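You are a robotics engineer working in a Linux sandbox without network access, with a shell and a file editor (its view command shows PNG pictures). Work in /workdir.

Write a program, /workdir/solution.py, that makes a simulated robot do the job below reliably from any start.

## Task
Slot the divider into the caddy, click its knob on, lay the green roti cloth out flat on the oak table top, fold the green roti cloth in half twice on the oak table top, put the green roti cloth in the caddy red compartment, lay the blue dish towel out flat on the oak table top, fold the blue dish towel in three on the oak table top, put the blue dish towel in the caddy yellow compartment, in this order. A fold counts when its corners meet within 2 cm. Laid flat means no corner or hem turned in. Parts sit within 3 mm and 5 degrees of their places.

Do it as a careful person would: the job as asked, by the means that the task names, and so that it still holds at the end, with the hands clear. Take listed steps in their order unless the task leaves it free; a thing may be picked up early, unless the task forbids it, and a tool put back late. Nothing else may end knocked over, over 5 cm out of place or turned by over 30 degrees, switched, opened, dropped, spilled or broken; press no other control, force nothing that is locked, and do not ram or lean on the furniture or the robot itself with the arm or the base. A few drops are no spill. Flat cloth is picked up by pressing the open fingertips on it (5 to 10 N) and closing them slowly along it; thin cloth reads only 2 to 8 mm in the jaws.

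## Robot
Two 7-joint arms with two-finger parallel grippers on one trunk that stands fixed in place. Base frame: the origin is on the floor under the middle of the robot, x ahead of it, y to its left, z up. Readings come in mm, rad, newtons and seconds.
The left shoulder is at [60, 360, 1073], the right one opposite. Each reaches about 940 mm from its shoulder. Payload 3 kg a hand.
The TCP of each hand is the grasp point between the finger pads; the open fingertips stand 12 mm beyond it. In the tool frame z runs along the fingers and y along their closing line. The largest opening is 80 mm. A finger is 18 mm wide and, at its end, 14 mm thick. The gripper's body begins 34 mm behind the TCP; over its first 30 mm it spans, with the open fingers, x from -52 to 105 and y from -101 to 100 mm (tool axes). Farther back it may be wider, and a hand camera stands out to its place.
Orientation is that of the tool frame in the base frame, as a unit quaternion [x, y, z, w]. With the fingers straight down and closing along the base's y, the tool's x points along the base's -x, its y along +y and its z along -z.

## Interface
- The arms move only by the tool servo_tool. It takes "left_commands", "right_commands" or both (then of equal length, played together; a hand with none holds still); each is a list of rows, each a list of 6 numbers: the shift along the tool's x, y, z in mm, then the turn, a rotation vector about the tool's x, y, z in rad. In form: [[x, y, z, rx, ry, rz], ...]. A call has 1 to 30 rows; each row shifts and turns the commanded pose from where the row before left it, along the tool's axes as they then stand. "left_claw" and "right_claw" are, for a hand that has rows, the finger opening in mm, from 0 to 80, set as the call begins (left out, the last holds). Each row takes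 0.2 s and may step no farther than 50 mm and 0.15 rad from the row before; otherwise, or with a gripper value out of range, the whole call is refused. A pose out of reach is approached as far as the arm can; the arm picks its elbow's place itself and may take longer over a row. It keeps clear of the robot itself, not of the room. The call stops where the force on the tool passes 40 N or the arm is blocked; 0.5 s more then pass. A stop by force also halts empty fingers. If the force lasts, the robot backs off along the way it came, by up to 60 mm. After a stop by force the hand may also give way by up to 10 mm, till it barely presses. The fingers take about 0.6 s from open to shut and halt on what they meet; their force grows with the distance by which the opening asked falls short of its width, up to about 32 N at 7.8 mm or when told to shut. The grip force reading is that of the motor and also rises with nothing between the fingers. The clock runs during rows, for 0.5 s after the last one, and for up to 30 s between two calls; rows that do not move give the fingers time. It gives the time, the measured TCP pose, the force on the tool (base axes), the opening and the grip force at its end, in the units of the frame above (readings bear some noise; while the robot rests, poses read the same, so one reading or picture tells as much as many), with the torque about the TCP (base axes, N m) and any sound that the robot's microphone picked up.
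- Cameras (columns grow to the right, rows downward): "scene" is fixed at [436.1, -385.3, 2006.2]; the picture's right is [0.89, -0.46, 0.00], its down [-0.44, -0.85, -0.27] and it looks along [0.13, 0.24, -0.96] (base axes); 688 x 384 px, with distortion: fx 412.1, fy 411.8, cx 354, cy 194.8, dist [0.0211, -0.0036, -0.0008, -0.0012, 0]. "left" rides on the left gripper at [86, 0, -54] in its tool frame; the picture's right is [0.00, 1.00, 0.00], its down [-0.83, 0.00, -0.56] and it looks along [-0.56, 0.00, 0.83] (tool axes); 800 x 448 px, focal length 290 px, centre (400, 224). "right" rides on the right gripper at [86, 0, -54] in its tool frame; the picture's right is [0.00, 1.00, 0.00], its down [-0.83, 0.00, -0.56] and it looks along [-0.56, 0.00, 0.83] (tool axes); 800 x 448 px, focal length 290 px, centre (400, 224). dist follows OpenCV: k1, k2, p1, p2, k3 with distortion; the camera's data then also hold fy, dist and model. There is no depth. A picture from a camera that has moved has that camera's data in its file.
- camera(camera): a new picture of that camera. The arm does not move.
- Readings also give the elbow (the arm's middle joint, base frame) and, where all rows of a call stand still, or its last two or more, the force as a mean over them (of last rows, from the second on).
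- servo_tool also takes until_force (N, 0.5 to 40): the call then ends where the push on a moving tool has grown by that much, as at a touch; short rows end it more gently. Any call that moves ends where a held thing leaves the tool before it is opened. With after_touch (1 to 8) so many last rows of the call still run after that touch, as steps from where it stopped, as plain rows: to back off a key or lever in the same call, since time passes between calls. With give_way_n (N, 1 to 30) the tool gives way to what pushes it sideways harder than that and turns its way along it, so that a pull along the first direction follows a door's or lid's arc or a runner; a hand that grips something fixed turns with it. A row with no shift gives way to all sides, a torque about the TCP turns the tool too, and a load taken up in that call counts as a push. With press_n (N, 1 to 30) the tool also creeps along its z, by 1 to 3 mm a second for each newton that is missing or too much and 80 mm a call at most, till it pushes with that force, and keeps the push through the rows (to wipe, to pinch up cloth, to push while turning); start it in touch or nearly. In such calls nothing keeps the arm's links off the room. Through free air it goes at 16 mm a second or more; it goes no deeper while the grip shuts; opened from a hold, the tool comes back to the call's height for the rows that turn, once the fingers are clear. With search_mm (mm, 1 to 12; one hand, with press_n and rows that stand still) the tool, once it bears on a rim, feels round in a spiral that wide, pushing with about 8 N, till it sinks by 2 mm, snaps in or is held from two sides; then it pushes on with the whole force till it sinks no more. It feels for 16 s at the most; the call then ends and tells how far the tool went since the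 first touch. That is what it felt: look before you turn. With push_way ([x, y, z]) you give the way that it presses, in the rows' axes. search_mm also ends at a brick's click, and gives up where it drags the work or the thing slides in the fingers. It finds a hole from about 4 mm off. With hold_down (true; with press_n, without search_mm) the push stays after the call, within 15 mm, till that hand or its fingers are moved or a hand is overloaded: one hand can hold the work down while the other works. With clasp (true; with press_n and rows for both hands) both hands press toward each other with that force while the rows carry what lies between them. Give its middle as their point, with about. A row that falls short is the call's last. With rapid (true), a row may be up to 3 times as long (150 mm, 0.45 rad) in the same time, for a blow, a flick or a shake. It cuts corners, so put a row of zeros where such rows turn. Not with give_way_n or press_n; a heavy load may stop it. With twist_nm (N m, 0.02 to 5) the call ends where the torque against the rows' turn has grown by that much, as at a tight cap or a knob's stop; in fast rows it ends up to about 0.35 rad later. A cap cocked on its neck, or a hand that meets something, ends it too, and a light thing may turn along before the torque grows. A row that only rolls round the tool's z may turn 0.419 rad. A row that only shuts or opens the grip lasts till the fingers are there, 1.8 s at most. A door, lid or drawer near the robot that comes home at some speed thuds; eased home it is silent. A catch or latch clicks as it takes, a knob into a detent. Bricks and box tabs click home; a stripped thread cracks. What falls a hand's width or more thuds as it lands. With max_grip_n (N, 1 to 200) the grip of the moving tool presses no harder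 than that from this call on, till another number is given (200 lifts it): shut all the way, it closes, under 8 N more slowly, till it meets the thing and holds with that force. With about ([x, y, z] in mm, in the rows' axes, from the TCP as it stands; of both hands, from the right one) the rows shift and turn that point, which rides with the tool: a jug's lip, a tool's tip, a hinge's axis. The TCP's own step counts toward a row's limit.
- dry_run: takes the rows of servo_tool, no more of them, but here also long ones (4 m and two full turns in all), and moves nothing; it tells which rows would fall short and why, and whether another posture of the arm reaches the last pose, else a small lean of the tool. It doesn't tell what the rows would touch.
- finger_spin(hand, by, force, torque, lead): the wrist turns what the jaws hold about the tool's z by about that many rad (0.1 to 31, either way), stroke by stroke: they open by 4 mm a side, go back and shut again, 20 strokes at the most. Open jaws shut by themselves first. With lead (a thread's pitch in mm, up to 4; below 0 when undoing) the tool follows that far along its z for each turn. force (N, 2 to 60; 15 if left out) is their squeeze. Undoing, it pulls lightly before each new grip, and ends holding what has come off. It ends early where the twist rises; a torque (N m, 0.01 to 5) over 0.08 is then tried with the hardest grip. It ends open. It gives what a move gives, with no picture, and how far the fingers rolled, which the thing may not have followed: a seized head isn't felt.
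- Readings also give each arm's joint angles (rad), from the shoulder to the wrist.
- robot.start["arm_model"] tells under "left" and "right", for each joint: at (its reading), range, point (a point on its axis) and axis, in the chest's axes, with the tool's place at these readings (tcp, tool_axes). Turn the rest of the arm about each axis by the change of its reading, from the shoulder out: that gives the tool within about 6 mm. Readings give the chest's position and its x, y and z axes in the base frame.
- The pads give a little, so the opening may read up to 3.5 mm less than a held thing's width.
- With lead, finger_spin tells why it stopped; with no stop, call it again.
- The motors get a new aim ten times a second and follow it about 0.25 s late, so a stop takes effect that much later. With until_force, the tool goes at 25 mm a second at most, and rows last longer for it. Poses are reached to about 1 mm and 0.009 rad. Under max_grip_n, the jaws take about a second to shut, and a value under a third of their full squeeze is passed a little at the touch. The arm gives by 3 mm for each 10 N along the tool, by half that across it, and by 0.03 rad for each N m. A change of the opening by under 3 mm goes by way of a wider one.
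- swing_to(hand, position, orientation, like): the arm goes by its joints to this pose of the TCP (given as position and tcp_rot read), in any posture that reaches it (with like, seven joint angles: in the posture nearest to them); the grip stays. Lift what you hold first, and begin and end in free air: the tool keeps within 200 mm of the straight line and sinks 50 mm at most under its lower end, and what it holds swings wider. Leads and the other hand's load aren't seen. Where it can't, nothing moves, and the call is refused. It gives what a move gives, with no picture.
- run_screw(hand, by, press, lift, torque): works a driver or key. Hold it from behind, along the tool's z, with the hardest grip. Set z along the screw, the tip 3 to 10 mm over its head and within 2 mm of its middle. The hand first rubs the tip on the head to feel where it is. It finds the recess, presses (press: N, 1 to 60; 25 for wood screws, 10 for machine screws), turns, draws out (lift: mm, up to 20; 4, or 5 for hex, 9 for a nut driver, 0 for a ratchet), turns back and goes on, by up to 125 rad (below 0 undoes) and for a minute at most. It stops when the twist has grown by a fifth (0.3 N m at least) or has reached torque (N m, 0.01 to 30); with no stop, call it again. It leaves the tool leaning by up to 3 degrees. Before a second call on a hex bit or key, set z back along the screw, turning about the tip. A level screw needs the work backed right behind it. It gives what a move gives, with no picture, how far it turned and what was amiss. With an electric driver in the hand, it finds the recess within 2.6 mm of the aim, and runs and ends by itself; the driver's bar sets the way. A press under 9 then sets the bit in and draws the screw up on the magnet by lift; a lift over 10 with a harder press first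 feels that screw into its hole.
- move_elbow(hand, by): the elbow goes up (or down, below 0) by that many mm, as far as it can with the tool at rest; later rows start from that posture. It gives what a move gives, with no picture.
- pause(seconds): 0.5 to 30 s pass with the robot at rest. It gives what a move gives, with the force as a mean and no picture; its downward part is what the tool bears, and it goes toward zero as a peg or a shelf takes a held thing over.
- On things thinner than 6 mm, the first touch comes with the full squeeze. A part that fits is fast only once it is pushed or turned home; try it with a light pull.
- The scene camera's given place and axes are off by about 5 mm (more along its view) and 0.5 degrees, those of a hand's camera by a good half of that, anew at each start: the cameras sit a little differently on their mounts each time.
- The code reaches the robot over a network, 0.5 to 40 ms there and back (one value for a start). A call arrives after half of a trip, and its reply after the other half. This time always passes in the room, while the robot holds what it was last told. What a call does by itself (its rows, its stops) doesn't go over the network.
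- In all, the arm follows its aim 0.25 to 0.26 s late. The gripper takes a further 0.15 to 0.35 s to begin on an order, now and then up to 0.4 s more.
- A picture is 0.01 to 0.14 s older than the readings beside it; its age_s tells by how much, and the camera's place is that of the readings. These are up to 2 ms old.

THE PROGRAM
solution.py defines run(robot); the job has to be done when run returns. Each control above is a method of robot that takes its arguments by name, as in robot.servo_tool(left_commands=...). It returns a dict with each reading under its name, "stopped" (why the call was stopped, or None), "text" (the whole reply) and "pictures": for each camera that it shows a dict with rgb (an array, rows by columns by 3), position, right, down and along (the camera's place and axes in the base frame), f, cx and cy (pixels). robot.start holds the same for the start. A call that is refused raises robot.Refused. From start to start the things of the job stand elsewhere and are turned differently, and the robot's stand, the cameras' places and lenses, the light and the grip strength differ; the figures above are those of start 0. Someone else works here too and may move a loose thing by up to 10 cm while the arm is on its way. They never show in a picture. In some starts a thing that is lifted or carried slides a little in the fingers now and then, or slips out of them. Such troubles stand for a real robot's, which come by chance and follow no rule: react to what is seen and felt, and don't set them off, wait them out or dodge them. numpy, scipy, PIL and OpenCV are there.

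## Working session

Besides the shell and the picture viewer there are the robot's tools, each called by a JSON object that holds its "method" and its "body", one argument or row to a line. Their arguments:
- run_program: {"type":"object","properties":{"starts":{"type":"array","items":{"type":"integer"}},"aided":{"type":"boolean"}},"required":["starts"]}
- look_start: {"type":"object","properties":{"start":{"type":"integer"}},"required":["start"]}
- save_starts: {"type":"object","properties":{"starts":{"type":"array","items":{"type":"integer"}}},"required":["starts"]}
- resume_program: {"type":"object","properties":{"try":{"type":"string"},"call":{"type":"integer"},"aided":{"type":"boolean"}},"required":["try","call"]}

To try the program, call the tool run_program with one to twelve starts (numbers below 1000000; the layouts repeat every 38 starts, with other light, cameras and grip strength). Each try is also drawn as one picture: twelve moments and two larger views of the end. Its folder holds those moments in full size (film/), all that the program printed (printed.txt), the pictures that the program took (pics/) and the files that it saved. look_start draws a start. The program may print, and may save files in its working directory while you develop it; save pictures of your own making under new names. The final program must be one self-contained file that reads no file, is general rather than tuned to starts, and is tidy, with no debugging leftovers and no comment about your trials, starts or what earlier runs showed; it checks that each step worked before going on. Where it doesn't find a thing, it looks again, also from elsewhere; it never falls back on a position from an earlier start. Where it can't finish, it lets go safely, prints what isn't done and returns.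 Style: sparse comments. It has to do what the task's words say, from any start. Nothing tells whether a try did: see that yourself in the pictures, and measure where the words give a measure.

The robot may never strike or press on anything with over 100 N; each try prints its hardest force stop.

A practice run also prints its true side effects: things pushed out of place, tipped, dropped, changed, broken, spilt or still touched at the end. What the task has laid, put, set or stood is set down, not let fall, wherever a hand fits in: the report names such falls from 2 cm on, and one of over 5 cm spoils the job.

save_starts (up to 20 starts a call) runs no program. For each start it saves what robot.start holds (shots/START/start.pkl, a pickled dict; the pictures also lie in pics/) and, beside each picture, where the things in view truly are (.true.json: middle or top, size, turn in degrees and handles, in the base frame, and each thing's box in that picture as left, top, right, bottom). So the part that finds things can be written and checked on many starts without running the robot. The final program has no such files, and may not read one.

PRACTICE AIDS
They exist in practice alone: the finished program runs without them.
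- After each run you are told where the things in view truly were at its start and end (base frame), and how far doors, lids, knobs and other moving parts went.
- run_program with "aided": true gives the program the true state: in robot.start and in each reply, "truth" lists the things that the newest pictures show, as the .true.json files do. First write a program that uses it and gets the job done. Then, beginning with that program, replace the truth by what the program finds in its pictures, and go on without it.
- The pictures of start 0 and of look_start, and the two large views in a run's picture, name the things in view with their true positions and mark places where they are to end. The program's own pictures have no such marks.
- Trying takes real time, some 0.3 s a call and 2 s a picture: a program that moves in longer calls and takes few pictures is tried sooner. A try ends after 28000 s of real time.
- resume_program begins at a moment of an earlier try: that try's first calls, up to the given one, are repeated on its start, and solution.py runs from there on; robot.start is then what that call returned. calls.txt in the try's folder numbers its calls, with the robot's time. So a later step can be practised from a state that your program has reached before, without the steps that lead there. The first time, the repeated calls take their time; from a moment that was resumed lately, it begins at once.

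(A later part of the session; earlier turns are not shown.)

{"method": "run_program", "body": {
  "starts": [0,2,3,4,5,8,15,20,21,22,30,36],
  "aided": true
}}

```text
start 0: the program ran to its end; ended at 192 s after 90 calls; force stops 0; side effects: none; picture: runs/011_start0/film.png
truly, at the start (base frame, mm): caddy divider middle [790.0, -328.0, 767.0], turned -12.0 degrees; divider knob middle [767.0, -152.0, 742.0], turned -93.0 degrees; green roti cloth middle [480.0, 359.0, 746.0]; oak table top top [680.0, -50.0, 730.0], turned -90.0 degrees; caddy red compartment top [530.0, -467.0, 736.0], turned -90.0 degrees; blue dish towel middle [772.0, 228.0, 751.0]; caddy yellow compartment top [530.0, -280.0, 736.0], turned -90.0 degrees; linen caddy middle [530.0, -378.0, 755.0], turned -90.0 degrees
truly, at the end (base frame, mm): caddy divider middle [790.0, -328.0, 767.0], turned -12.0 degrees; divider knob middle [767.0, -152.0, 742.0], turned -93.0 degrees; green roti cloth middle [509.0, -472.0, 751.0]; oak table top top [680.0, -50.0, 730.0], turned -90.0 degrees; caddy red compartment top [530.0, -467.0, 736.0], turned -90.0 degrees; blue dish towel middle [704.0, 396.0, 742.0]; caddy yellow compartment top [530.0, -280.0, 736.0], turned -90.0 degrees; linen caddy middle [530.0, -378.0, 755.0], turned -90.0 degrees; chilli cup middle [540.0, 625.0, 753.0], turned -90.0 degrees; divider holder middle [790.0, -328.0, 741.0], turned -102.0 degrees; turmeric cup middle [625.0, 625.0, 753.0], turned -90.0 degrees; saffron cup middle [710.0, 625.0, 753.0], turned -90.0 degrees; sumac cup middle [625.0, 705.0, 753.0], turned -90.0 degrees; cumin cup middle [710.0, 705.0, 753.0], turned -90.0 degrees
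one [2.5] one [3.6] | 37 [167 341] hem [1.8, 2.1] +1 173 189 | 67 [281 285] hem [2.6, 2.3] -1 181 195 | 74 [290 292] hem [1.8, 2.1] +1 246 256 | 81 [282 300] [1.9, 1.8] half 39 [135 305] [3.4] quarter 22 [151 157] [10.8] real 825

start 2: the program ran to its end; ended at 250 s after 98 calls; force stops 0; side effects: roti cloth is still touched; picture: runs/011_start2/film.png
truly, at the start (base frame, mm): caddy divider middle [736.0, -348.0, 767.0], turned -2.0 degrees; divider knob middle [766.0, -163.0, 742.0], turned -95.0 degrees; green roti cloth middle [488.0, 326.0, 748.0]; oak table top top [680.0, -50.0, 730.0], turned -90.0 degrees; caddy red compartment top [530.0, -467.0, 736.0], turned -90.0 degrees; blue dish towel middle [746.0, 284.0, 749.0]; caddy yellow compartment top [530.0, -280.0, 736.0], turned -90.0 degrees; linen caddy middle [530.0, -378.0, 755.0], turned -90.0 degrees; divider holder middle [736.0, -348.0, 741.0], turned -92.0 degrees
truly, at the end (base frame, mm): caddy divider middle [736.0, -348.0, 767.0], turned -2.0 degrees; divider knob middle [766.0, -163.0, 742.0], turned -95.0 degrees; green roti cloth middle [592.0, 104.0, 732.0]; oak table top top [680.0, -50.0, 730.0], turned -90.0 degrees; caddy red compartment top [530.0, -467.0, 736.0], turned -90.0 degrees; blue dish towel middle [611.0, 414.0, 742.0]; caddy yellow compartment top [530.0, -280.0, 736.0], turned -90.0 degrees; divider holder middle [736.0, -348.0, 741.0], turned -92.0 degrees; linen caddy middle [530.0, -378.0, 755.0], turned -90.0 degrees; saffron cup middle [710.0, 625.0, 753.0], turned -90.0 degrees; turmeric cup middle [625.0, 625.0, 753.0], turned -90.0 degrees; chilli cup middle [540.0, 625.0, 753.0], turned -90.0 degrees
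one [1.9] one [3.8] | 37 [168 364] hem [3.8, 2.8] +1 129 141 | 32 [162 331] hem [2.6, 4.0] +1 140 150 | 32 [158 344] hem [3.9, 2.8] +1 149 157 | 33 [162 345] hem [2.7, 9.6] +1 113 122 | 40 [230 263] hem [1.9, 1.5] -1 134 142 | 69 [259 293] hem [2.0, 2.3] +1 202 213 | 81 [288 295] hem [0.1, 1.7] | 82 [291 300] [0.3, 1.9] real 1032

start 3: the program ran to its end; ended at 124 s after 46 calls; force stops 0; side effects: roti cloth is still touched; picture: runs/011_start3/film.png
truly, at the start (base frame, mm): caddy divider middle [824.0, -290.0, 767.0], turned 1.0 degrees; divider knob middle [891.0, -233.0, 742.0], turned -30.0 degrees; green roti cloth middle [514.0, 340.0, 749.0]; oak table top top [730.0, -50.0, 730.0], turned -90.0 degrees; caddy red compartment top [580.0, -467.0, 736.0], turned -90.0 degrees; blue dish towel middle [775.0, 154.0, 747.0]; caddy yellow compartment top [580.0, -280.0, 736.0], turned -90.0 degrees; linen caddy middle [580.0, -378.0, 755.0], turned -90.0 degrees; divider holder middle [824.0, -290.0, 741.0], turned -89.0 degrees
truly, at the end (base frame, mm): caddy divider middle [824.0, -290.0, 767.0], turned 1.0 degrees; divider knob middle [891.0, -233.0, 742.0], turned -30.0 degrees; green roti cloth middle [587.0, 113.0, 732.0]; oak table top top [730.0, -50.0, 730.0], turned -90.0 degrees; caddy red compartment top [580.0, -467.0, 736.0], turned -90.0 degrees; blue dish towel middle [691.0, 399.0, 741.0]; caddy yellow compartment top [580.0, -280.0, 736.0], turned -90.0 degrees; divider holder middle [824.0, -290.0, 741.0], turned -89.0 degrees; linen caddy middle [580.0, -378.0, 755.0], turned -90.0 degrees; saffron cup middle [760.0, 625.0, 753.0], turned -90.0 degrees; turmeric cup middle [675.0, 625.0, 753.0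], turned -90.0 degrees; chilli cup middle [590.0, 625.0, 753.0], turned -90.0 degrees
one [4.5] one [3.8] | 31 [187 237] skew [2.3, 3.5] -1 205 298 | 39 [205 304] pair [1.6, 2.0] +1 223 251 | 84 [295 298] [0.2, 1.4] real 609

start 4: the program ran to its end; ended at 115 s after 47 calls; force stops 0; side effects: roti cloth is still touched; picture: runs/011_start4/film.png
truly, at the start (base frame, mm): caddy divider middle [688.0, -251.0, 767.0], turned 4.0 degrees; divider knob middle [891.0, -215.0, 742.0], turned 141.0 degrees; green roti cloth middle [405.0, 388.0, 747.0]; oak table top top [630.0, 0.0, 730.0], turned -90.0 degrees; blue dish towel middle [793.0, 269.0, 747.0]; caddy yellow compartment top [480.0, -230.0, 736.0], turned -90.0 degrees; divider holder middle [688.0, -251.0, 741.0], turned -86.0 degrees; linen caddy middle [480.0, -328.0, 755.0], turned -90.0 degrees
truly, at the end (base frame, mm): caddy divider middle [688.0, -251.0, 767.0], turned 4.0 degrees; divider knob middle [891.0, -215.0, 742.0], turned 141.0 degrees; green roti cloth middle [606.0, 146.0, 732.0]; oak table top top [630.0, 0.0, 730.0], turned -90.0 degrees; blue dish towel middle [624.0, 449.0, 740.0]; caddy yellow compartment top [480.0, -230.0, 736.0], turned -90.0 degrees; divider holder middle [688.0, -251.0, 741.0], turned -86.0 degrees; linen caddy middle [480.0, -328.0, 755.0], turned -90.0 degrees; saffron cup middle [660.0, 675.0, 753.0], turned -90.0 degrees
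one [8.3] one [2.5] | 35 [212 298] skew [2.0, 2.4] +1 242 264 | 65 [257 294] hem [3.0, 2.0] -1 243 258 | 83 [291 298] [0.1, 0.2] real 463

start 5: the program ran to its end; ended at 124 s after 53 calls; force stops 0; side effects: roti cloth is still touched; picture: runs/011_start5/film.png
truly, at the start (base frame, mm): caddy divider middle [713.0, -208.0, 767.0], turned 4.0 degrees; divider knob middle [868.0, -225.0, 742.0], turned 97.0 degrees; green roti cloth middle [453.0, 317.0, 751.0]; oak table top top [630.0, 0.0, 730.0], turned -90.0 degrees; caddy red compartment top [480.0, -417.0, 736.0], turned -90.0 degrees; blue dish towel middle [770.0, 308.0, 749.0]; caddy yellow compartment top [480.0, -230.0, 736.0], turned -90.0 degrees; linen caddy middle [480.0, -328.0, 755.0], turned -90.0 degrees; divider holder middle [713.0, -208.0, 741.0], turned -86.0 degrees
truly, at the end (base frame, mm): caddy divider middle [713.0, -208.0, 767.0], turned 4.0 degrees; divider knob middle [868.0, -225.0, 742.0], turned 97.0 degrees; green roti cloth middle [593.0, 141.0, 732.0]; oak table top top [630.0, 0.0, 730.0], turned -90.0 degrees; caddy red compartment top [480.0, -417.0, 736.0], turned -90.0 degrees; blue dish towel middle [635.0, 496.0, 735.0]; caddy yellow compartment top [480.0, -230.0, 736.0], turned -90.0 degrees; divider holder middle [713.0, -208.0, 741.0], turned -86.0 degrees; linen caddy middle [480.0, -328.0, 755.0], turned -90.0 degrees; saffron cup middle [660.0, 675.0, 753.0], turned -90.0 degrees; turmeric cup middle [575.0, 675.0, 753.0], turned -90.0 degrees
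one [3.9] one [2.6] | 30 [151 305] skew [0.0, 2.5] | 30 [150 311] skew [2.5, 2.3] -1 233 255 | 45 [201 306] hem [2.1, 1.2] +1 238 255 | 83 [293 296] [1.5, 0.2] real 581

start 8: the program ran to its end; ended at 135 s after 53 calls; force stops 0; side effects: roti cloth is still touched; picture: runs/011_start8/film.png
truly, at the start (base frame, mm): caddy divider middle [769.0, -218.0, 767.0], turned 3.0 degrees; divider knob middle [871.0, -135.0, 742.0], turned -139.0 degrees; green roti cloth middle [511.0, 290.0, 747.0]; oak table top top [680.0, -50.0, 730.0], turned -90.0 degrees; caddy red compartment top [530.0, -467.0, 736.0], turned -90.0 degrees; blue dish towel middle [784.0, 245.0, 745.0]; caddy yellow compartment top [530.0, -280.0, 736.0], turned -90.0 degrees; linen caddy middle [530.0, -378.0, 755.0], turned -90.0 degrees; divider holder middle [769.0, -218.0, 741.0], turned -87.0 degrees
truly, at the end (base frame, mm): caddy divider middle [769.0, -218.0, 767.0], turned 3.0 degrees; divider knob middle [871.0, -135.0, 742.0], turned -139.0 degrees; green roti cloth middle [602.0, 113.0, 732.0]; oak table top top [680.0, -50.0, 730.0], turned -90.0 degrees; caddy red compartment top [530.0, -467.0, 736.0], turned -90.0 degrees; blue dish towel middle [619.0, 422.0, 740.0]; caddy yellow compartment top [530.0, -280.0, 736.0], turned -90.0 degrees; divider holder middle [769.0, -218.0, 741.0], turned -87.0 degrees; linen caddy middle [530.0, -378.0, 755.0], turned -90.0 degrees; saffron cup middle [710.0, 625.0, 753.0], turned -90.0 degrees; turmeric cup middle [625.0, 625.0, 753.0], turned -90.0 degrees
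one [2.8] one [2.4] | 36 [171 351] skew [0.0, 3.3] | 36 [174 348] skew [1.0, 4.0] +1 229 267 | 74 [290 297] hem [2.0, 2.0] -1 251 263 | 84 [291 301] [1.5, 0.1] real 582

start 15: the program ran to its end; ended at 233 s after 107 calls; force stops 0; side effects: dish towel is still touched; picture: runs/011_start15/film.png
truly, at the start (base frame, mm): caddy divider middle [711.0, -221.0, 767.0], turned 0.0 degrees; divider knob middle [839.0, -25.0, 742.0], turned -12.0 degrees; green roti cloth middle [473.0, 384.0, 748.0]; oak table top top [630.0, 0.0, 730.0], turned -90.0 degrees; blue dish towel middle [705.0, 340.0, 746.0]; caddy yellow compartment top [480.0, -230.0, 736.0], turned -90.0 degrees; divider holder middle [711.0, -221.0, 741.0], turned -90.0 degrees; linen caddy middle [480.0, -328.0, 755.0], turned -90.0 degrees
truly, at the end (base frame, mm): caddy divider middle [711.0, -221.0, 767.0], turned 0.0 degrees; divider knob middle [839.0, -25.0, 742.0], turned -12.0 degrees; green roti cloth middle [840.0, 503.0, 750.0]; oak table top top [630.0, 0.0, 730.0], turned -90.0 degrees; caddy red compartment top [480.0, -417.0, 736.0], turned -90.0 degrees; blue dish towel middle [577.0, 203.0, 734.0]; caddy yellow compartment top [480.0, -230.0, 736.0], turned -90.0 degrees; divider holder middle [711.0, -221.0, 741.0], turned -90.0 degrees; linen caddy middle [480.0, -328.0, 755.0], turned -90.0 degrees
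[6.6] | 27 [143 297] one [3.1] | 45 [198 392] hem [2.5, 2.6] +1 172 184 | 91 [259 377] hem [2.2, 2.9] -1 134 141 | 73 [246 381] skew [9.9, 2.7] +1 275 375 | 60 [245 385] hem [2.3, 2.2] -1 313 326 | 97 [257 398] hem [1.9, 2.0] +1 336 352 | 97 [258 391] hem [2.4, 2.1] -1 341 356 | 98 [259 393] [1.9, 1.9] third 63 [166 398] [0.4, 1.8] real 866

start 20: the program ran to its end; ended at 188 s after 86 calls; force stops 0; side effects: dish towel is still touched; picture: runs/011_start20/film.png
truly, at the start (base frame, mm): caddy divider middle [853.0, -250.0, 767.0], turned 21.0 degrees; divider knob middle [755.0, -48.0, 742.0], turned -9.0 degrees; green roti cloth middle [513.0, 357.0, 747.0]; oak table top top [680.0, -50.0, 730.0], turned -90.0 degrees; caddy red compartment top [530.0, -467.0, 736.0], turned -90.0 degrees; blue dish towel middle [762.0, 247.0, 747.0]; caddy yellow compartment top [530.0, -280.0, 736.0], turned -90.0 degrees; linen caddy middle [530.0, -378.0, 755.0], turned -90.0 degrees
truly, at the end (base frame, mm): caddy divider middle [853.0, -250.0, 767.0], turned 21.0 degrees; divider knob middle [755.0, -48.0, 742.0], turned -9.0 degrees; green roti cloth middle [837.0, 461.0, 758.0]; oak table top top [680.0, -50.0, 730.0], turned -90.0 degrees; caddy red compartment top [530.0, -467.0, 736.0], turned -90.0 degrees; blue dish towel middle [595.0, 140.0, 733.0]; caddy yellow compartment top [530.0, -280.0, 736.0], turned -90.0 degrees; divider holder middle [853.0, -250.0, 741.0], turned -69.0 degrees; saffron cup middle [710.0, 625.0, 753.0], turned -90.0 degrees; turmeric cup middle [625.0, 625.0, 753.0], turned -90.0 degrees; linen caddy middle [530.0, -378.0, 755.0], turned -90.0 degrees; chilli cup middle [540.0, 625.0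, 753.0], turned -90.0 degrees; cumin cup middle [710.0, 705.0, 753.0], turned -90.0 degrees; sumac cup middle [625.0, 705.0, 753.0], turned -90.0 degrees; nigella cup middle [540.0, 705.0, 753.0], turned -90.0 degrees
[3.4] | 24 [142 292] one [4.2] | 38 [193 315] skew [1.9, 3.2] +1 277 325 | 56 [218 364] hem [0.0, 2.6] | 58 [228 369] hem [2.4, 2.2] -1 330 347 | 94 [252 392] hem [1.9, 2.5] +1 330 346 | 89 [236 390] hem [2.2, 2.6] -1 338 350 | 86 [224 394] hem [2.7, 2.5] +1 336 346 | 89 [237 390] [0.1, 1.8] real 727

start 21: the program ran to its end; ended at 193 s after 91 calls; force stops 0; side effects: none; picture: runs/011_start21/film.png
truly, at the start (base frame, mm): caddy divider middle [754.0, -296.0, 767.0], turned -4.0 degrees; divider knob middle [855.0, -189.0, 742.0], turned -3.0 degrees; green roti cloth middle [461.0, 388.0, 747.0]; oak table top top [680.0, -50.0, 730.0], turned -90.0 degrees; caddy red compartment top [530.0, -467.0, 736.0], turned -90.0 degrees; blue dish towel middle [787.0, 184.0, 749.0]; caddy yellow compartment top [530.0, -280.0, 736.0], turned -90.0 degrees; linen caddy middle [530.0, -378.0, 755.0], turned -90.0 degrees; divider holder middle [754.0, -296.0, 741.0], turned -94.0 degrees
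truly, at the end (base frame, mm): caddy divider middle [754.0, -296.0, 767.0], turned -4.0 degrees; divider knob middle [855.0, -189.0, 742.0], turned -3.0 degrees; green roti cloth middle [844.0, 457.0, 751.0]; oak table top top [680.0, -50.0, 730.0], turned -90.0 degrees; caddy red compartment top [530.0, -467.0, 736.0], turned -90.0 degrees; blue dish towel middle [565.0, 77.0, 735.0]; caddy yellow compartment top [530.0, -280.0, 736.0], turned -90.0 degrees; linen caddy middle [530.0, -378.0, 755.0], turned -90.0 degrees; divider holder middle [754.0, -296.0, 741.0], turned -94.0 degrees
[3.5] | 24 [138 266] one [3.0] | 49 [155 467] hem [2.2, 2.5] +1 197 213 | 71 [256 297] hem [2.9, 2.4] -1 215 227 | 74 [268 329] hem [2.4, 2.6] +1 214 219 | 77 [259 317] hem [1.8, 2.5] -1 225 237 | 77 [281 364] hem [2.3, 2.5] TROUBLE a pose was out of reach | 75 [270 329] hem [2.4, 2.7] TROUBLE a pose was out of reach | 65 [261 263] real 743

start 22: the program ran to its end; ended at 125 s after 60 calls; force stops 0; side effects: dish towel is still touched; picture: runs/011_start22/film.png
truly, at the start (base frame, mm): caddy divider middle [754.0, -245.0, 767.0], turned -3.0 degrees; divider knob middle [896.0, -83.0, 742.0], turned -88.0 degrees; green roti cloth middle [478.0, 306.0, 746.0]; oak table top top [680.0, -50.0, 730.0], turned -90.0 degrees; caddy red compartment top [530.0, -467.0, 736.0], turned -90.0 degrees; blue dish towel middle [807.0, 216.0, 749.0]; caddy yellow compartment top [530.0, -280.0, 736.0], turned -90.0 degrees; linen caddy middle [530.0, -378.0, 755.0], turned -90.0 degrees; divider holder middle [754.0, -245.0, 741.0], turned -93.0 degrees; turmeric cup middle [625.0, 625.0, 753.0], turned -90.0 degrees; saffron cup middle [710.0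, 625.0, 753.0], turned -90.0 degrees
truly, at the end (base frame, mm): caddy divider middle [755.0, -242.0, 767.0], turned -3.0 degrees; divider knob middle [896.0, -83.0, 742.0], turned -88.0 degrees; green roti cloth middle [838.0, 463.0, 756.0]; oak table top top [680.0, -50.0, 730.0], turned -90.0 degrees; caddy red compartment top [530.0, -467.0, 736.0], turned -90.0 degrees; blue dish towel middle [616.0, 117.0, 732.0]; caddy yellow compartment top [530.0, -280.0, 736.0], turned -90.0 degrees; divider holder middle [754.0, -245.0, 741.0], turned -93.0 degrees; linen caddy middle [530.0, -378.0, 755.0], turned -90.0 degrees; saffron cup middle [710.0, 625.0, 753.0], turned -90.0 degrees
[4.4] | 24 [171 231] one [2.3] | 67 [258 390] hem [2.4, 1.7] -1 243 251 | 95 [261 392] hem [0.0, 2.6] | 97 [259 395] hem [2.1, 1.3] -1 213 216 | 94 [261 380] [0.0, 2.0] real 534

start 30: the program ran to its end; ended at 278 s after 132 calls; force stops 1, the hardest at 40 N; side effects: none; picture: runs/011_start30/film.png
truly, at the start (base frame, mm): caddy divider middle [749.0, -257.0, 767.0], turned 1.0 degrees; divider knob middle [879.0, -144.0, 742.0], turned -118.0 degrees; green roti cloth middle [508.0, 381.0, 747.0]; oak table top top [680.0, 0.0, 730.0], turned -90.0 degrees; caddy red compartment top [530.0, -417.0, 736.0], turned -90.0 degrees; blue dish towel middle [771.0, 338.0, 751.0]; caddy yellow compartment top [530.0, -230.0, 736.0], turned -90.0 degrees; linen caddy middle [530.0, -328.0, 755.0], turned -90.0 degrees; divider holder middle [749.0, -257.0, 741.0], turned -89.0 degrees
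truly, at the end (base frame, mm): caddy divider middle [749.0, -257.0, 767.0], turned 1.0 degrees; divider knob middle [879.0, -144.0, 742.0], turned -118.0 degrees; green roti cloth middle [501.0, -440.0, 750.0]; oak table top top [680.0, 0.0, 730.0], turned -90.0 degrees; caddy red compartment top [530.0, -417.0, 736.0], turned -90.0 degrees; blue dish towel middle [642.0, 436.0, 738.0]; caddy yellow compartment top [530.0, -230.0, 736.0], turned -90.0 degrees; linen caddy middle [530.0, -328.0, 755.0], turned -90.0 degrees; divider holder middle [749.0, -257.0, 741.0], turned -89.0 degrees; chilli cup middle [540.0, 675.0, 753.0], turned -90.0 degrees; turmeric cup middle [625.0, 675.0, 753.0], turned -90.0 degrees; saffron cup middle [710.0, 675.0, 753.0], turned -90.0 degrees; sumac cup middle [625.0, 755.0, 753.0], turned -90.0 degrees; cumin cup middle [710.0, 755.0, 753.0], turned -90.0 degrees
one [4.9] one [4.6] | 32 [167 367] skew [1.8, 2.4] +1 251 310 | 31 [130 384] pair [10.3, 2.1] -1 211 247 | 30 [153 330] skew [2.3, 11.7] +1 190 227 | 79 [289 294] hem [2.2, 2.1] -1 224 236 | 80 [280 300] hem [2.3, 2.5] +1 221 232 | 83 [290 297] [2.1, 2.0] half 39 [144 304] [10.9, 1.9] turned 40 [287 148] splay 16 0.0 [1.6, 1.6] quarter 23 [164 162] [2.6] real 1129

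start 36: the program ran to its end; ended at 206 s after 89 calls; force stops 0; side effects: dish towel is still touched; picture: runs/011_start36/film.png
truly, at the start (base frame, mm): caddy divider middle [831.0, -333.0, 767.0], turned 26.0 degrees; divider knob middle [829.0, -52.0, 742.0], turned -8.0 degrees; green roti cloth middle [492.0, 300.0, 746.0]; oak table top top [730.0, -50.0, 730.0], turned -90.0 degrees; caddy red compartment top [580.0, -467.0, 736.0], turned -90.0 degrees; blue dish towel middle [824.0, 238.0, 750.0]; caddy yellow compartment top [580.0, -280.0, 736.0], turned -90.0 degrees
truly, at the end (base frame, mm): caddy divider middle [831.0, -333.0, 767.0], turned 26.0 degrees; divider knob middle [829.0, -52.0, 742.0], turned -8.0 degrees; green roti cloth middle [840.0, 450.0, 752.0]; oak table top top [730.0, -50.0, 730.0], turned -90.0 degrees; caddy red compartment top [580.0, -467.0, 736.0], turned -90.0 degrees; blue dish towel middle [600.0, 143.0, 732.0]; caddy yellow compartment top [580.0, -280.0, 736.0], turned -90.0 degrees; divider holder middle [831.0, -333.0, 741.0], turned -64.0 degrees; saffron cup middle [760.0, 625.0, 753.0], turned -90.0 degrees; turmeric cup middle [675.0, 625.0, 753.0], turned -90.0 degrees; chilli cup middle [590.0, 625.0, 753.0], turned -90.0 degrees; linen caddy middle [580.0, -378.0, 755.0], turned -90.0 degrees; cumin cup middle [760.0, 705.0, 753.0], turned -90.0 degrees; sumac cup middle [675.0, 705.0, 753.0], turned -90.0 degrees; nigella cup middle [590.0, 705.0, 753.0], turned -90.0 degrees
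[4.2] | 22 [140 251] one [3.8] | 38 [150 416] skew [0.0, 2.9] | 38 [150 412] skew [2.0, 3.3] -1 354 426 | 31 [127 460] skew [2.7, 2.4] +1 377 421 | 29 [125 437] skew [2.1, 2.7] +1 342 387 | 54 [222 460] hem [2.3, 1.9] -1 210 231 | 91 [259 382] pair [2.4, 2.4] -1 308 331 | 96 [256 389] [0.0, 1.4] real 810
```

```bash
cd /workdir && ls dev runs && cat dev/build.sh && cat dev/p0_core.py
```

```text
dev:
build.sh
mock.py
mos.py
p0_core.py
p1_sheet.py
p3_cloth.py
seq.py
summ.py
t_col.py
x1.py
x2.py
x3.py
x4.py
x5.py
x6.py
x7.py
x8.py
x_base.py
x_dbg.py
x_id.py
x_ops.py
x_sheet.py

runs:
002_start1
004_start0
005_start0
006_start0
006_start1
006_start10
006_start6
007_start0
007_start2
007_start21
007_start3
007_start30
007_start4
007_start5
007_start8
008_start0
008_start15
008_start2
008_start20
008_start21
008_start22
008_start3
008_start30
008_start36
008_start4
008_start5
008_start8
009_start36
010_start0
010_start15
010_start2
010_start20
010_start21
010_start22
010_start3
010_start30
010_start36
010_start4
010_start5
010_start8
011_start0
011_start15
011_start2
011_start20
011_start21
011_start22
011_start3
011_start30
011_start36
011_start4
011_start5
011_start8
#!/bin/bash
# usage: [FINAL=1] build.sh part...
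cd /workdir/dev
if [ -n "$FINAL" ]; then cat "$@" | grep -v '#dbg$' > ../solution.py; else cat "$@" > ../solution.py; fi
python -m py_compile ../solution.py && wc -l ../solution.py
import math

import cv2
import numpy as np
from scipy import ndimage, optimize
from scipy.spatial.transform import Rotation as Rot

HANDS = ('left', 'right')
OTHER = {'left': 'right', 'right': 'left'}
SIDE = {'left': 1, 'right': -1}
UP = np.array([0.0, 0.0, 1.0])
DOWN = np.diag([-1.0, 1.0, -1.0])
CAMERA_AT = np.array([86.0, 0.0, -54.0])
TIP = 12.0
STRETCH = 708.0


class Trouble(Exception):
    pass


def vec(*a):
    return np.array(a, float)


def at(p, z):
    return vec(p[0], p[1], z)


def norm(v):
    return float(np.linalg.norm(v))


def unit(v):
    return np.asarray(v, float) / (norm(v) + 1e-12)


def heading(v):
    return math.atan2(v[1], v[0])


def way(a):
    return vec(math.cos(a), math.sin(a))


def perp(v):
    return vec(-v[1], v[0])


def wrap(a, period=2 * math.pi):
    return (a + period / 2) % period - period / 2


def turn(axis, angle):
    return Rot.from_rotvec(unit(axis) * angle).as_matrix()


def tool(yaw=0.0, lean=0.0, toward=None):
    """Fingers down, camera looking toward yaw; the fingers then lean to that heading or to `toward`."""
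    t = yaw if toward is None else toward
    return turn(vec(math.sin(t), -math.cos(t), 0), lean) @ turn(UP, yaw) @ DOWN


def yaw_of(R):
    M = R @ DOWN
    return math.atan2(M[1, 0] - M[0, 1], M[0, 0] + M[1, 1])


def disc(r):
    return cv2.getStructuringElement(cv2.MORPH_ELLIPSE, (2 * int(r) + 1,) * 2)


def morph(mask, op, r):
    return cv2.morphologyEx(mask.astype(np.uint8), op, disc(r)) > 0


def blur(img, sigma):
    return cv2.GaussianBlur(img.astype(np.float32), (0, 0), sigma)


class View:
    """A hand camera's picture, with the camera's pose corrected by its mount error."""

    def __init__(self, pic, tcp, width, mount):
        self.rgb = pic['rgb']
        self.f, self.centre = pic['f'], vec(pic['cx'], pic['cy']) - 0.5
        self.told = np.array(pic['position'], float), np.array([pic['right'], pic['down'], pic['along']], float).T
        self.tcp, self.width = tcp, width
        self.remount(mount)

    def remount(self, mount):
        p, A = self.told
        self.origin, self.axes = p + A @ mount[:3], A @ Rot.from_rotvec(mount[3:6]).as_matrix()

    def project(self, P):
        c = (np.asarray(P, float) - self.origin) @ self.axes
        return np.where(c[..., 2:] > 5, self.centre + self.f * c[..., :2] / np.maximum(c[..., 2:], 5), -1e4)

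    def ray(self, uv):
        q = (np.asarray(uv, float) - self.centre) / self.f
        return np.concatenate([q, np.ones_like(q[..., :1])], -1) @ self.axes.T

    def hit(self, uv, z):
        d = self.ray(uv)
        return self.origin + d * (z - self.origin[2]) / np.minimum(d[..., 2:], -1e-3)

    def clear(self, uv):
        """Pixels inside the picture that the fingers do not cover."""
        h, w = self.rgb.shape[:2]
        u, v = uv[..., 0], uv[..., 1]
        side = np.abs(u - self.centre[0])
        free = (v < 290) | (side < 1.35 * self.width - 18) | (side > 1.5 * self.width + 62 + 0.9 * (v - 290))
        return free & (u > 1) & (u < w - 2) & (v > 1) & (v < h - 2)

    def plan(self, lo, hi, z, cell=1.0):
        """The picture laid on the level z: columns run along x from lo, rows along y."""
        X, Y = np.meshgrid(np.arange(lo[0], hi[0], cell), np.arange(lo[1], hi[1], cell))
        uv = self.project(np.dstack([X, Y, np.full_like(X, z)])).astype(np.float32)
        return cv2.remap(self.rgb, uv, None, cv2.INTER_LINEAR), self.clear(uv)


class Arms:
    def __init__(self, robot):
        self.robot = robot
        self.read = robot.start
        self.aim = {h: self.pose(h) for h in HANDS}
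        self.mount = {h: np.zeros(6) for h in HANDS}
        chest = np.array(robot.start['chest position'], float)
        self.shoulder = {h: chest + robot.start['arm_model'][h]['point'][0] for h in HANDS}

    def pose(self, h):
        return np.array(self.read[h + '_position'], float), Rot.from_quat(self.read[h + '_tcp_rot']).as_matrix()

    def width(self, h):
        return self.read[h + '_width']

    def force(self, h):
        return np.array(self.read.get(h + '_mean force', self.read[h + '_ft_force']), float)

    def wrist(self, h, p, R):
        back = p - 207 * R[:, 2]
        out = back - self.shoulder[h]
        return back - 88 * unit(out - R[:, 2] * (out @ R[:, 2]))

    def spare(self, h, p, R):
        """How much reach is left at this pose."""
        d = norm(self.wrist(h, p, R) - self.shoulder[h])
        return min(STRETCH - d, d - 235)

    def roll(self, h, p, R):
        """The last joint's turn away from the middle of its range."""
        return wrap(yaw_of(R) - heading(p - self.shoulder[h]) + SIDE[h] * 0.785)

    def radius(self, h, p):
        return norm(p[:2] - self.shoulder[h][:2])

    def line(self, h, a, b, step=48.0, rows=1):
        (p, R), (q, S) = a, b
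        swing = wrap(heading(q - self.shoulder[h]) - heading(p - self.shoulder[h]))
        spin = self.roll(h, q, S) - self.roll(h, p, R) + swing
        leans = [Rot.from_matrix(M @ (turn(UP, yaw_of(M)) @ DOWN).T).as_rotvec() for M in (R, S)]
        n = max(rows, math.ceil(max(norm(q - p) / step, math.hypot(spin, norm(leans[1] - leans[0])) / 0.135)))
        return [(p + (q - p) * t, Rot.from_rotvec(leans[0] * (1 - t) + leans[1] * t).as_matrix()
                 @ turn(UP, yaw_of(R) + spin * t) @ DOWN) for t in np.arange(1, n + 1) / n]

    def route(self, stops, step=48.0):
        """Row-by-row poses through stops, each a dict of hand: pose; the hands keep pace."""
        now = {h: self.aim[h] for stop in stops for h in stop}
        paths = {h: [] for h in now}
        for stop in stops:
            goal = {**now, **stop}
            n = max(len(self.line(h, now[h], goal[h], step)) for h in now)
            for h in now:
                paths[h] += self.line(h, now[h], goal[h], step, n)
            now = goal
        return paths

    def rows(self, h, path):
        out = []
        for (p, R), (q, S) in zip([self.aim[h]] + path, path):
            out.append([float(v) for v in np.r_[R.T @ (q - p), Rot.from_matrix(R.T @ S).as_rotvec()]])
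        return out

    def play(self, paths, claw=None, **options):
        """Run the paths; True if they were run to their end."""
        for k in range(0, len(next(iter(paths.values()))), 30):
            args = dict(options)
            for h, path in paths.items():
                args[h + '_commands'] = self.rows(h, path[k:k + 30])
                opening = claw.get(h) if isinstance(claw, dict) else claw
                if opening is not None and k == 0:
                    args[h + '_claw'] = float(opening)
            self.read = self.robot.servo_tool(**args)
            done = not self.read['stopped'] and 'out of reach' not in self.read['text']
            for h, path in paths.items():
                exact = done and 'press_n' not in options
                p, R = path[k:k + 30][-1]
                q, S = self.pose(h)
                self.aim[h] = (p if exact else q), (R if exact or Rot.from_matrix(R.T @ S).magnitude() < 0.025 else S)
            if not done:
                say(self, 'ended')  #dbg
                return False
        return True

    def move(self, *stops, step=48.0, **options):
        if not self.play(self.route(stops, step), **options):
            raise Trouble(self.read['stopped'] or 'a pose was out of reach')

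    def feel(self, stop, newtons, step=10.0):
        """Move toward stop until something pushes back; True if it did."""
        return not self.play(self.route([stop], step), until_force=newtons) and bool(self.read['stopped'])

    def can(self, *stops):
        paths = self.route(stops, 120.0)
        every = -(-len(next(iter(paths.values()))) // 30)
        args = {h + '_commands': self.rows(h, path[::-every][::-1]) for h, path in paths.items()}
        text = self.robot.dry_run(**args)['text']
        if 'fall short' in text: log('dry', text[:300])  #dbg
        return 'fall short' not in text

    def shifted(self, hands, by):
        return {h: (self.aim[h][0] + by, self.aim[h][1]) for h in hands}

    def hold(self, hands, rows=1, **options):
        return self.play({h: [self.aim[h]] * rows for h in hands}, **options)

    def stretched(self, h, p, yaw, most=0.35):
        """The pose at p, leaning outward as far as the reach calls for."""
        for lean in np.arange(0, most + 0.01, 0.05):
            R = tool(yaw, lean, heading(p - self.shoulder[h]))
            if self.spare(h, p, R) > 6:
                break
        return p, R

    def untwist(self, h, p, R):
        """Swing to a pose in the plain elbow-up posture."""
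        like = [-SIDE[h] * heading(p - self.shoulder[h]), 0.1, 0.0, 2.1, 0.0, 0.95, SIDE[h] * self.roll(h, p, R) - 0.785]
        self.read = self.robot.swing_to(hand=h, position=p.tolist(), orientation=Rot.from_matrix(R).as_quat().tolist(), like=like)
        self.aim[h] = self.pose(h)
        say(self, 'untwist')  #dbg

    def look(self, h):
        pic = self.robot.camera(camera=h)['pictures'][h]
        return View(pic, self.pose(h), self.width(h), self.mount[h])
```

```bash
cd /workdir && cat dev/p1_sheet.py dev/x_dbg.py
```

```text
class Corner:
    """A tip of a cloth's outline; `square` tells how much it looks like a corner of the weave."""

    def __init__(self, sheet, k):
        n = len(sheet.rim)
        sides = [(k + d * np.arange(8, 30)) % n for d in (-1, 1)]
        self.k, self.point = k, sheet.rim[k]
        self.ways = [d * unit(sheet.along[s].mean(0)) for d, s in zip((-1, 1), sides)]
        angle = math.acos(np.clip(-self.ways[0] @ self.ways[1], -1, 1))
        skew = np.mean([sheet.skew[s].mean() for s in sides])
        blunt = max(0.0, angle - sheet.bend[k])
        self.square = math.exp(-((angle - math.pi / 2) / 0.45) ** 2 - (skew / 0.28) ** 2 - (blunt / 0.4) ** 2)
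        self.inward = unit(sheet.rim[(k + 20) % n] + sheet.rim[k - 20] - 2 * self.point)


class Sheet:
    """The outline of a cloth on the table, counterclockwise in steps of 1 mm, with its hems and corners."""

    def __init__(self, view, colour, lo, hi, z):
        self.lo, self.colour = np.array(lo, float), colour
        self.img, seen = view.plan(lo, hi, z + 1)
        L = np.log(self.img.astype(np.float32) + 4)
        warm, red = blur(L[..., 0] - L[..., 2], 0.8), blur(L[..., 0] - L[..., 1], 0.8)
        oak = seen & (warm > 0.3) & (warm < 0.85) & (red > 0.1) & (red < 0.42)
        warm -= np.median(warm[oak])
        red -= np.median(red[oak])
        dyes = {'green': (red < -0.42) & (warm - red > -0.12), 'blue': (warm < -0.85) & (warm - red < -0.35)}
        dyes = {k: morph(m & seen, cv2.MORPH_OPEN, 1) for k, m in dyes.items()}
        gap = {k: ndimage.distance_transform_edt(~m) if m.any() else np.full(m.shape, 999.0) for k, m in dyes.items()}
        mine, self.other = gap.pop(colour), gap.popitem()[1]
        mask = seen & (warm < -0.2) & (mine < 24) & (mine <= self.other)
        mask = ndimage.binary_fill_holes(morph(morph(mask, cv2.MORPH_CLOSE, 2), cv2.MORPH_OPEN, 2))
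        labels, n = ndimage.label(mask)
        self.mask = labels == 1 + np.argmax(np.bincount(labels.ravel())[1:]) if n else mask
        self.area = int(self.mask.sum())
        if self.area < 1500:
            self.area = 0
            return
        self.whole = not (morph(self.mask, cv2.MORPH_DILATE, 3) & ~seen).any()
        self.middle = self.lo + ndimage.center_of_mass(self.mask)[::-1]
        self.ink = blur(red if colour == 'green' else warm, 1.0)
        self.trace()
        peak = np.abs(self.bend) >= ndimage.maximum_filter1d(np.abs(self.bend), 25, mode='wrap')
        self.kinks = np.flatnonzero(peak & (np.abs(self.bend) > 0.62))
        self.corners = [Corner(self, k) for k in self.kinks if self.bend[k] > 0.85]
        self.hems = self.find_hems()

    def sample(self, img, points):
        return ndimage.map_coordinates(img, np.moveaxis((points - self.lo)[..., ::-1], -1, 0), order=1)

    def trace(self):
        c = max(cv2.findContours(self.mask.astype(np.uint8), cv2.RETR_EXTERNAL, cv2.CHAIN_APPROX_NONE)[0], key=len)[::-1, 0]
        c = ndimage.gaussian_filter1d(c.astype(float), 1.5, axis=0, mode='wrap')
        c = np.vstack([c, c[:1]])
        s = np.r_[0, np.cumsum(np.linalg.norm(np.diff(c, axis=0), axis=1))]
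        c = self.rim = self.lo + np.stack([np.interp(np.arange(0, s[-1]), s, c[:, k]) for k in (0, 1)], 1)
        back, ahead = c - np.roll(c, 14, 0), np.roll(c, -14, 0) - c
        self.bend = wrap(np.arctan2(ahead[:, 1], ahead[:, 0]) - np.arctan2(back[:, 1], back[:, 0]))
        t = np.roll(c, -6, 0) - np.roll(c, 6, 0)
        self.along = t / (np.linalg.norm(t, axis=1, keepdims=True) + 1e-9)
        self.inward = np.stack([-self.along[:, 1], self.along[:, 0]], 1)
        g = cv2.Sobel(self.ink, cv2.CV_32F, 1, 0) + 1j * cv2.Sobel(self.ink, cv2.CV_32F, 0, 1)
        weave = np.abs(g) ** 2 * morph(self.mask, cv2.MORPH_ERODE, 5) * np.exp(4j * np.angle(g))
        re, im = (self.sample(blur(a, 8 if self.colour == 'green' else 12), c + 8 * self.inward) for a in (weave.real, weave.imag))
        self.skew = np.abs(wrap(np.arctan2(im, re) / 4 - np.arctan2(t[:, 1], t[:, 0]), math.pi / 2))

    def find_hems(self):
        """Stretches of the outline that run with the weave, as first index and length."""
        n = len(self.rim)
        good = ndimage.median_filter(self.skew, 25, mode='wrap') < 0.24
        for c in self.corners:
            for d in (-1, 1):
                if good[(c.k + 14 * d) % n]:
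                    good[(c.k + d * np.arange(15)) % n] = True
        good[self.kinks] = False
        first = int(np.argmin(good))
        labels, _ = ndimage.label(np.roll(good, -first))
        return [((s.start + first - 1) % n, s.stop - s.start + 1) for s, in ndimage.find_objects(labels) if s.stop - s.start > 50]

    def square_at(self, k):
        return max([c.square for c in self.corners if abs(wrap(c.k - k, len(self.rim))) < 8], default=0.0)

    def box(self):
        """The four corners of the least rectangle round the outline, counterclockwise from the near right one."""
        b = cv2.boxPoints(cv2.minAreaRect((self.rim - self.lo).astype(np.float32))) + self.lo
        return np.array(sorted(b, key=lambda p: heading(p - b.mean(0))))


import time, pickle  #dbg
LOG = open('log.txt', 'w')  #dbg
COUNT = [0]  #dbg
def log(*a):  #dbg
    print(*[np.round(x, 1).tolist() if isinstance(x, (np.ndarray, float)) else x for x in a], file=LOG, flush=True)  #dbg
def say(arms, tag):  #dbg
    r = arms.read  #dbg
    log(tag, 't', r['clock'], [l for l in r['text'].split('\n') if not l.startswith(('left_', 'right_', 'chest', 'clock')) and 'joints allow' not in l], *[(h[0], r[h + '_position'], r[h + '_ft_force'], r[h + '_width']) for h in HANDS])  #dbg
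def snap(arms, h, tag):  #dbg
    COUNT[0] += 1  #dbg
    cv2.imwrite('c%03d_%s.png' % (COUNT[0], tag), arms.robot.camera(camera=h)['pictures'][h]['rgb'][:, :, ::-1])  #dbg
def draw(s, tag, marks=(), view=None):  #dbg
    COUNT[0] += 1  #dbg
    im = np.ascontiguousarray(np.clip(s.img[:, :, ::-1] * (190.0 / np.percentile(s.img[s.img[..., 0] > 0][:, 0], 70)), 0, 255).astype(np.uint8))  #dbg
    pt = lambda p: tuple(int(round(v)) for v in p[:2] - s.lo)  #dbg
    for k0, m in s.hems:  #dbg
        cv2.polylines(im, [np.int32((s.rim - s.lo - 3 * s.inward)[(k0 + np.arange(m)) % len(s.rim)])], False, (0, 255, 255), 1)  #dbg
    for c in s.corners:  #dbg
        cv2.circle(im, pt(c.point), int(2 + 8 * c.square), (0, 0, 255), 1)  #dbg
    for p in marks:  #dbg
        cv2.circle(im, pt(p), 4, (255, 0, 255), -1)  #dbg
    cv2.imwrite('s%03d_%s.png' % (COUNT[0], tag), np.ascontiguousarray(im.transpose(1, 0, 2)[::-1, ::-1]))  #dbg
    if getattr(s, 'dump', None):  #dbg
        pickle.dump(s.dump, open('v%03d.pkl' % COUNT[0], 'wb'))  #dbg
```

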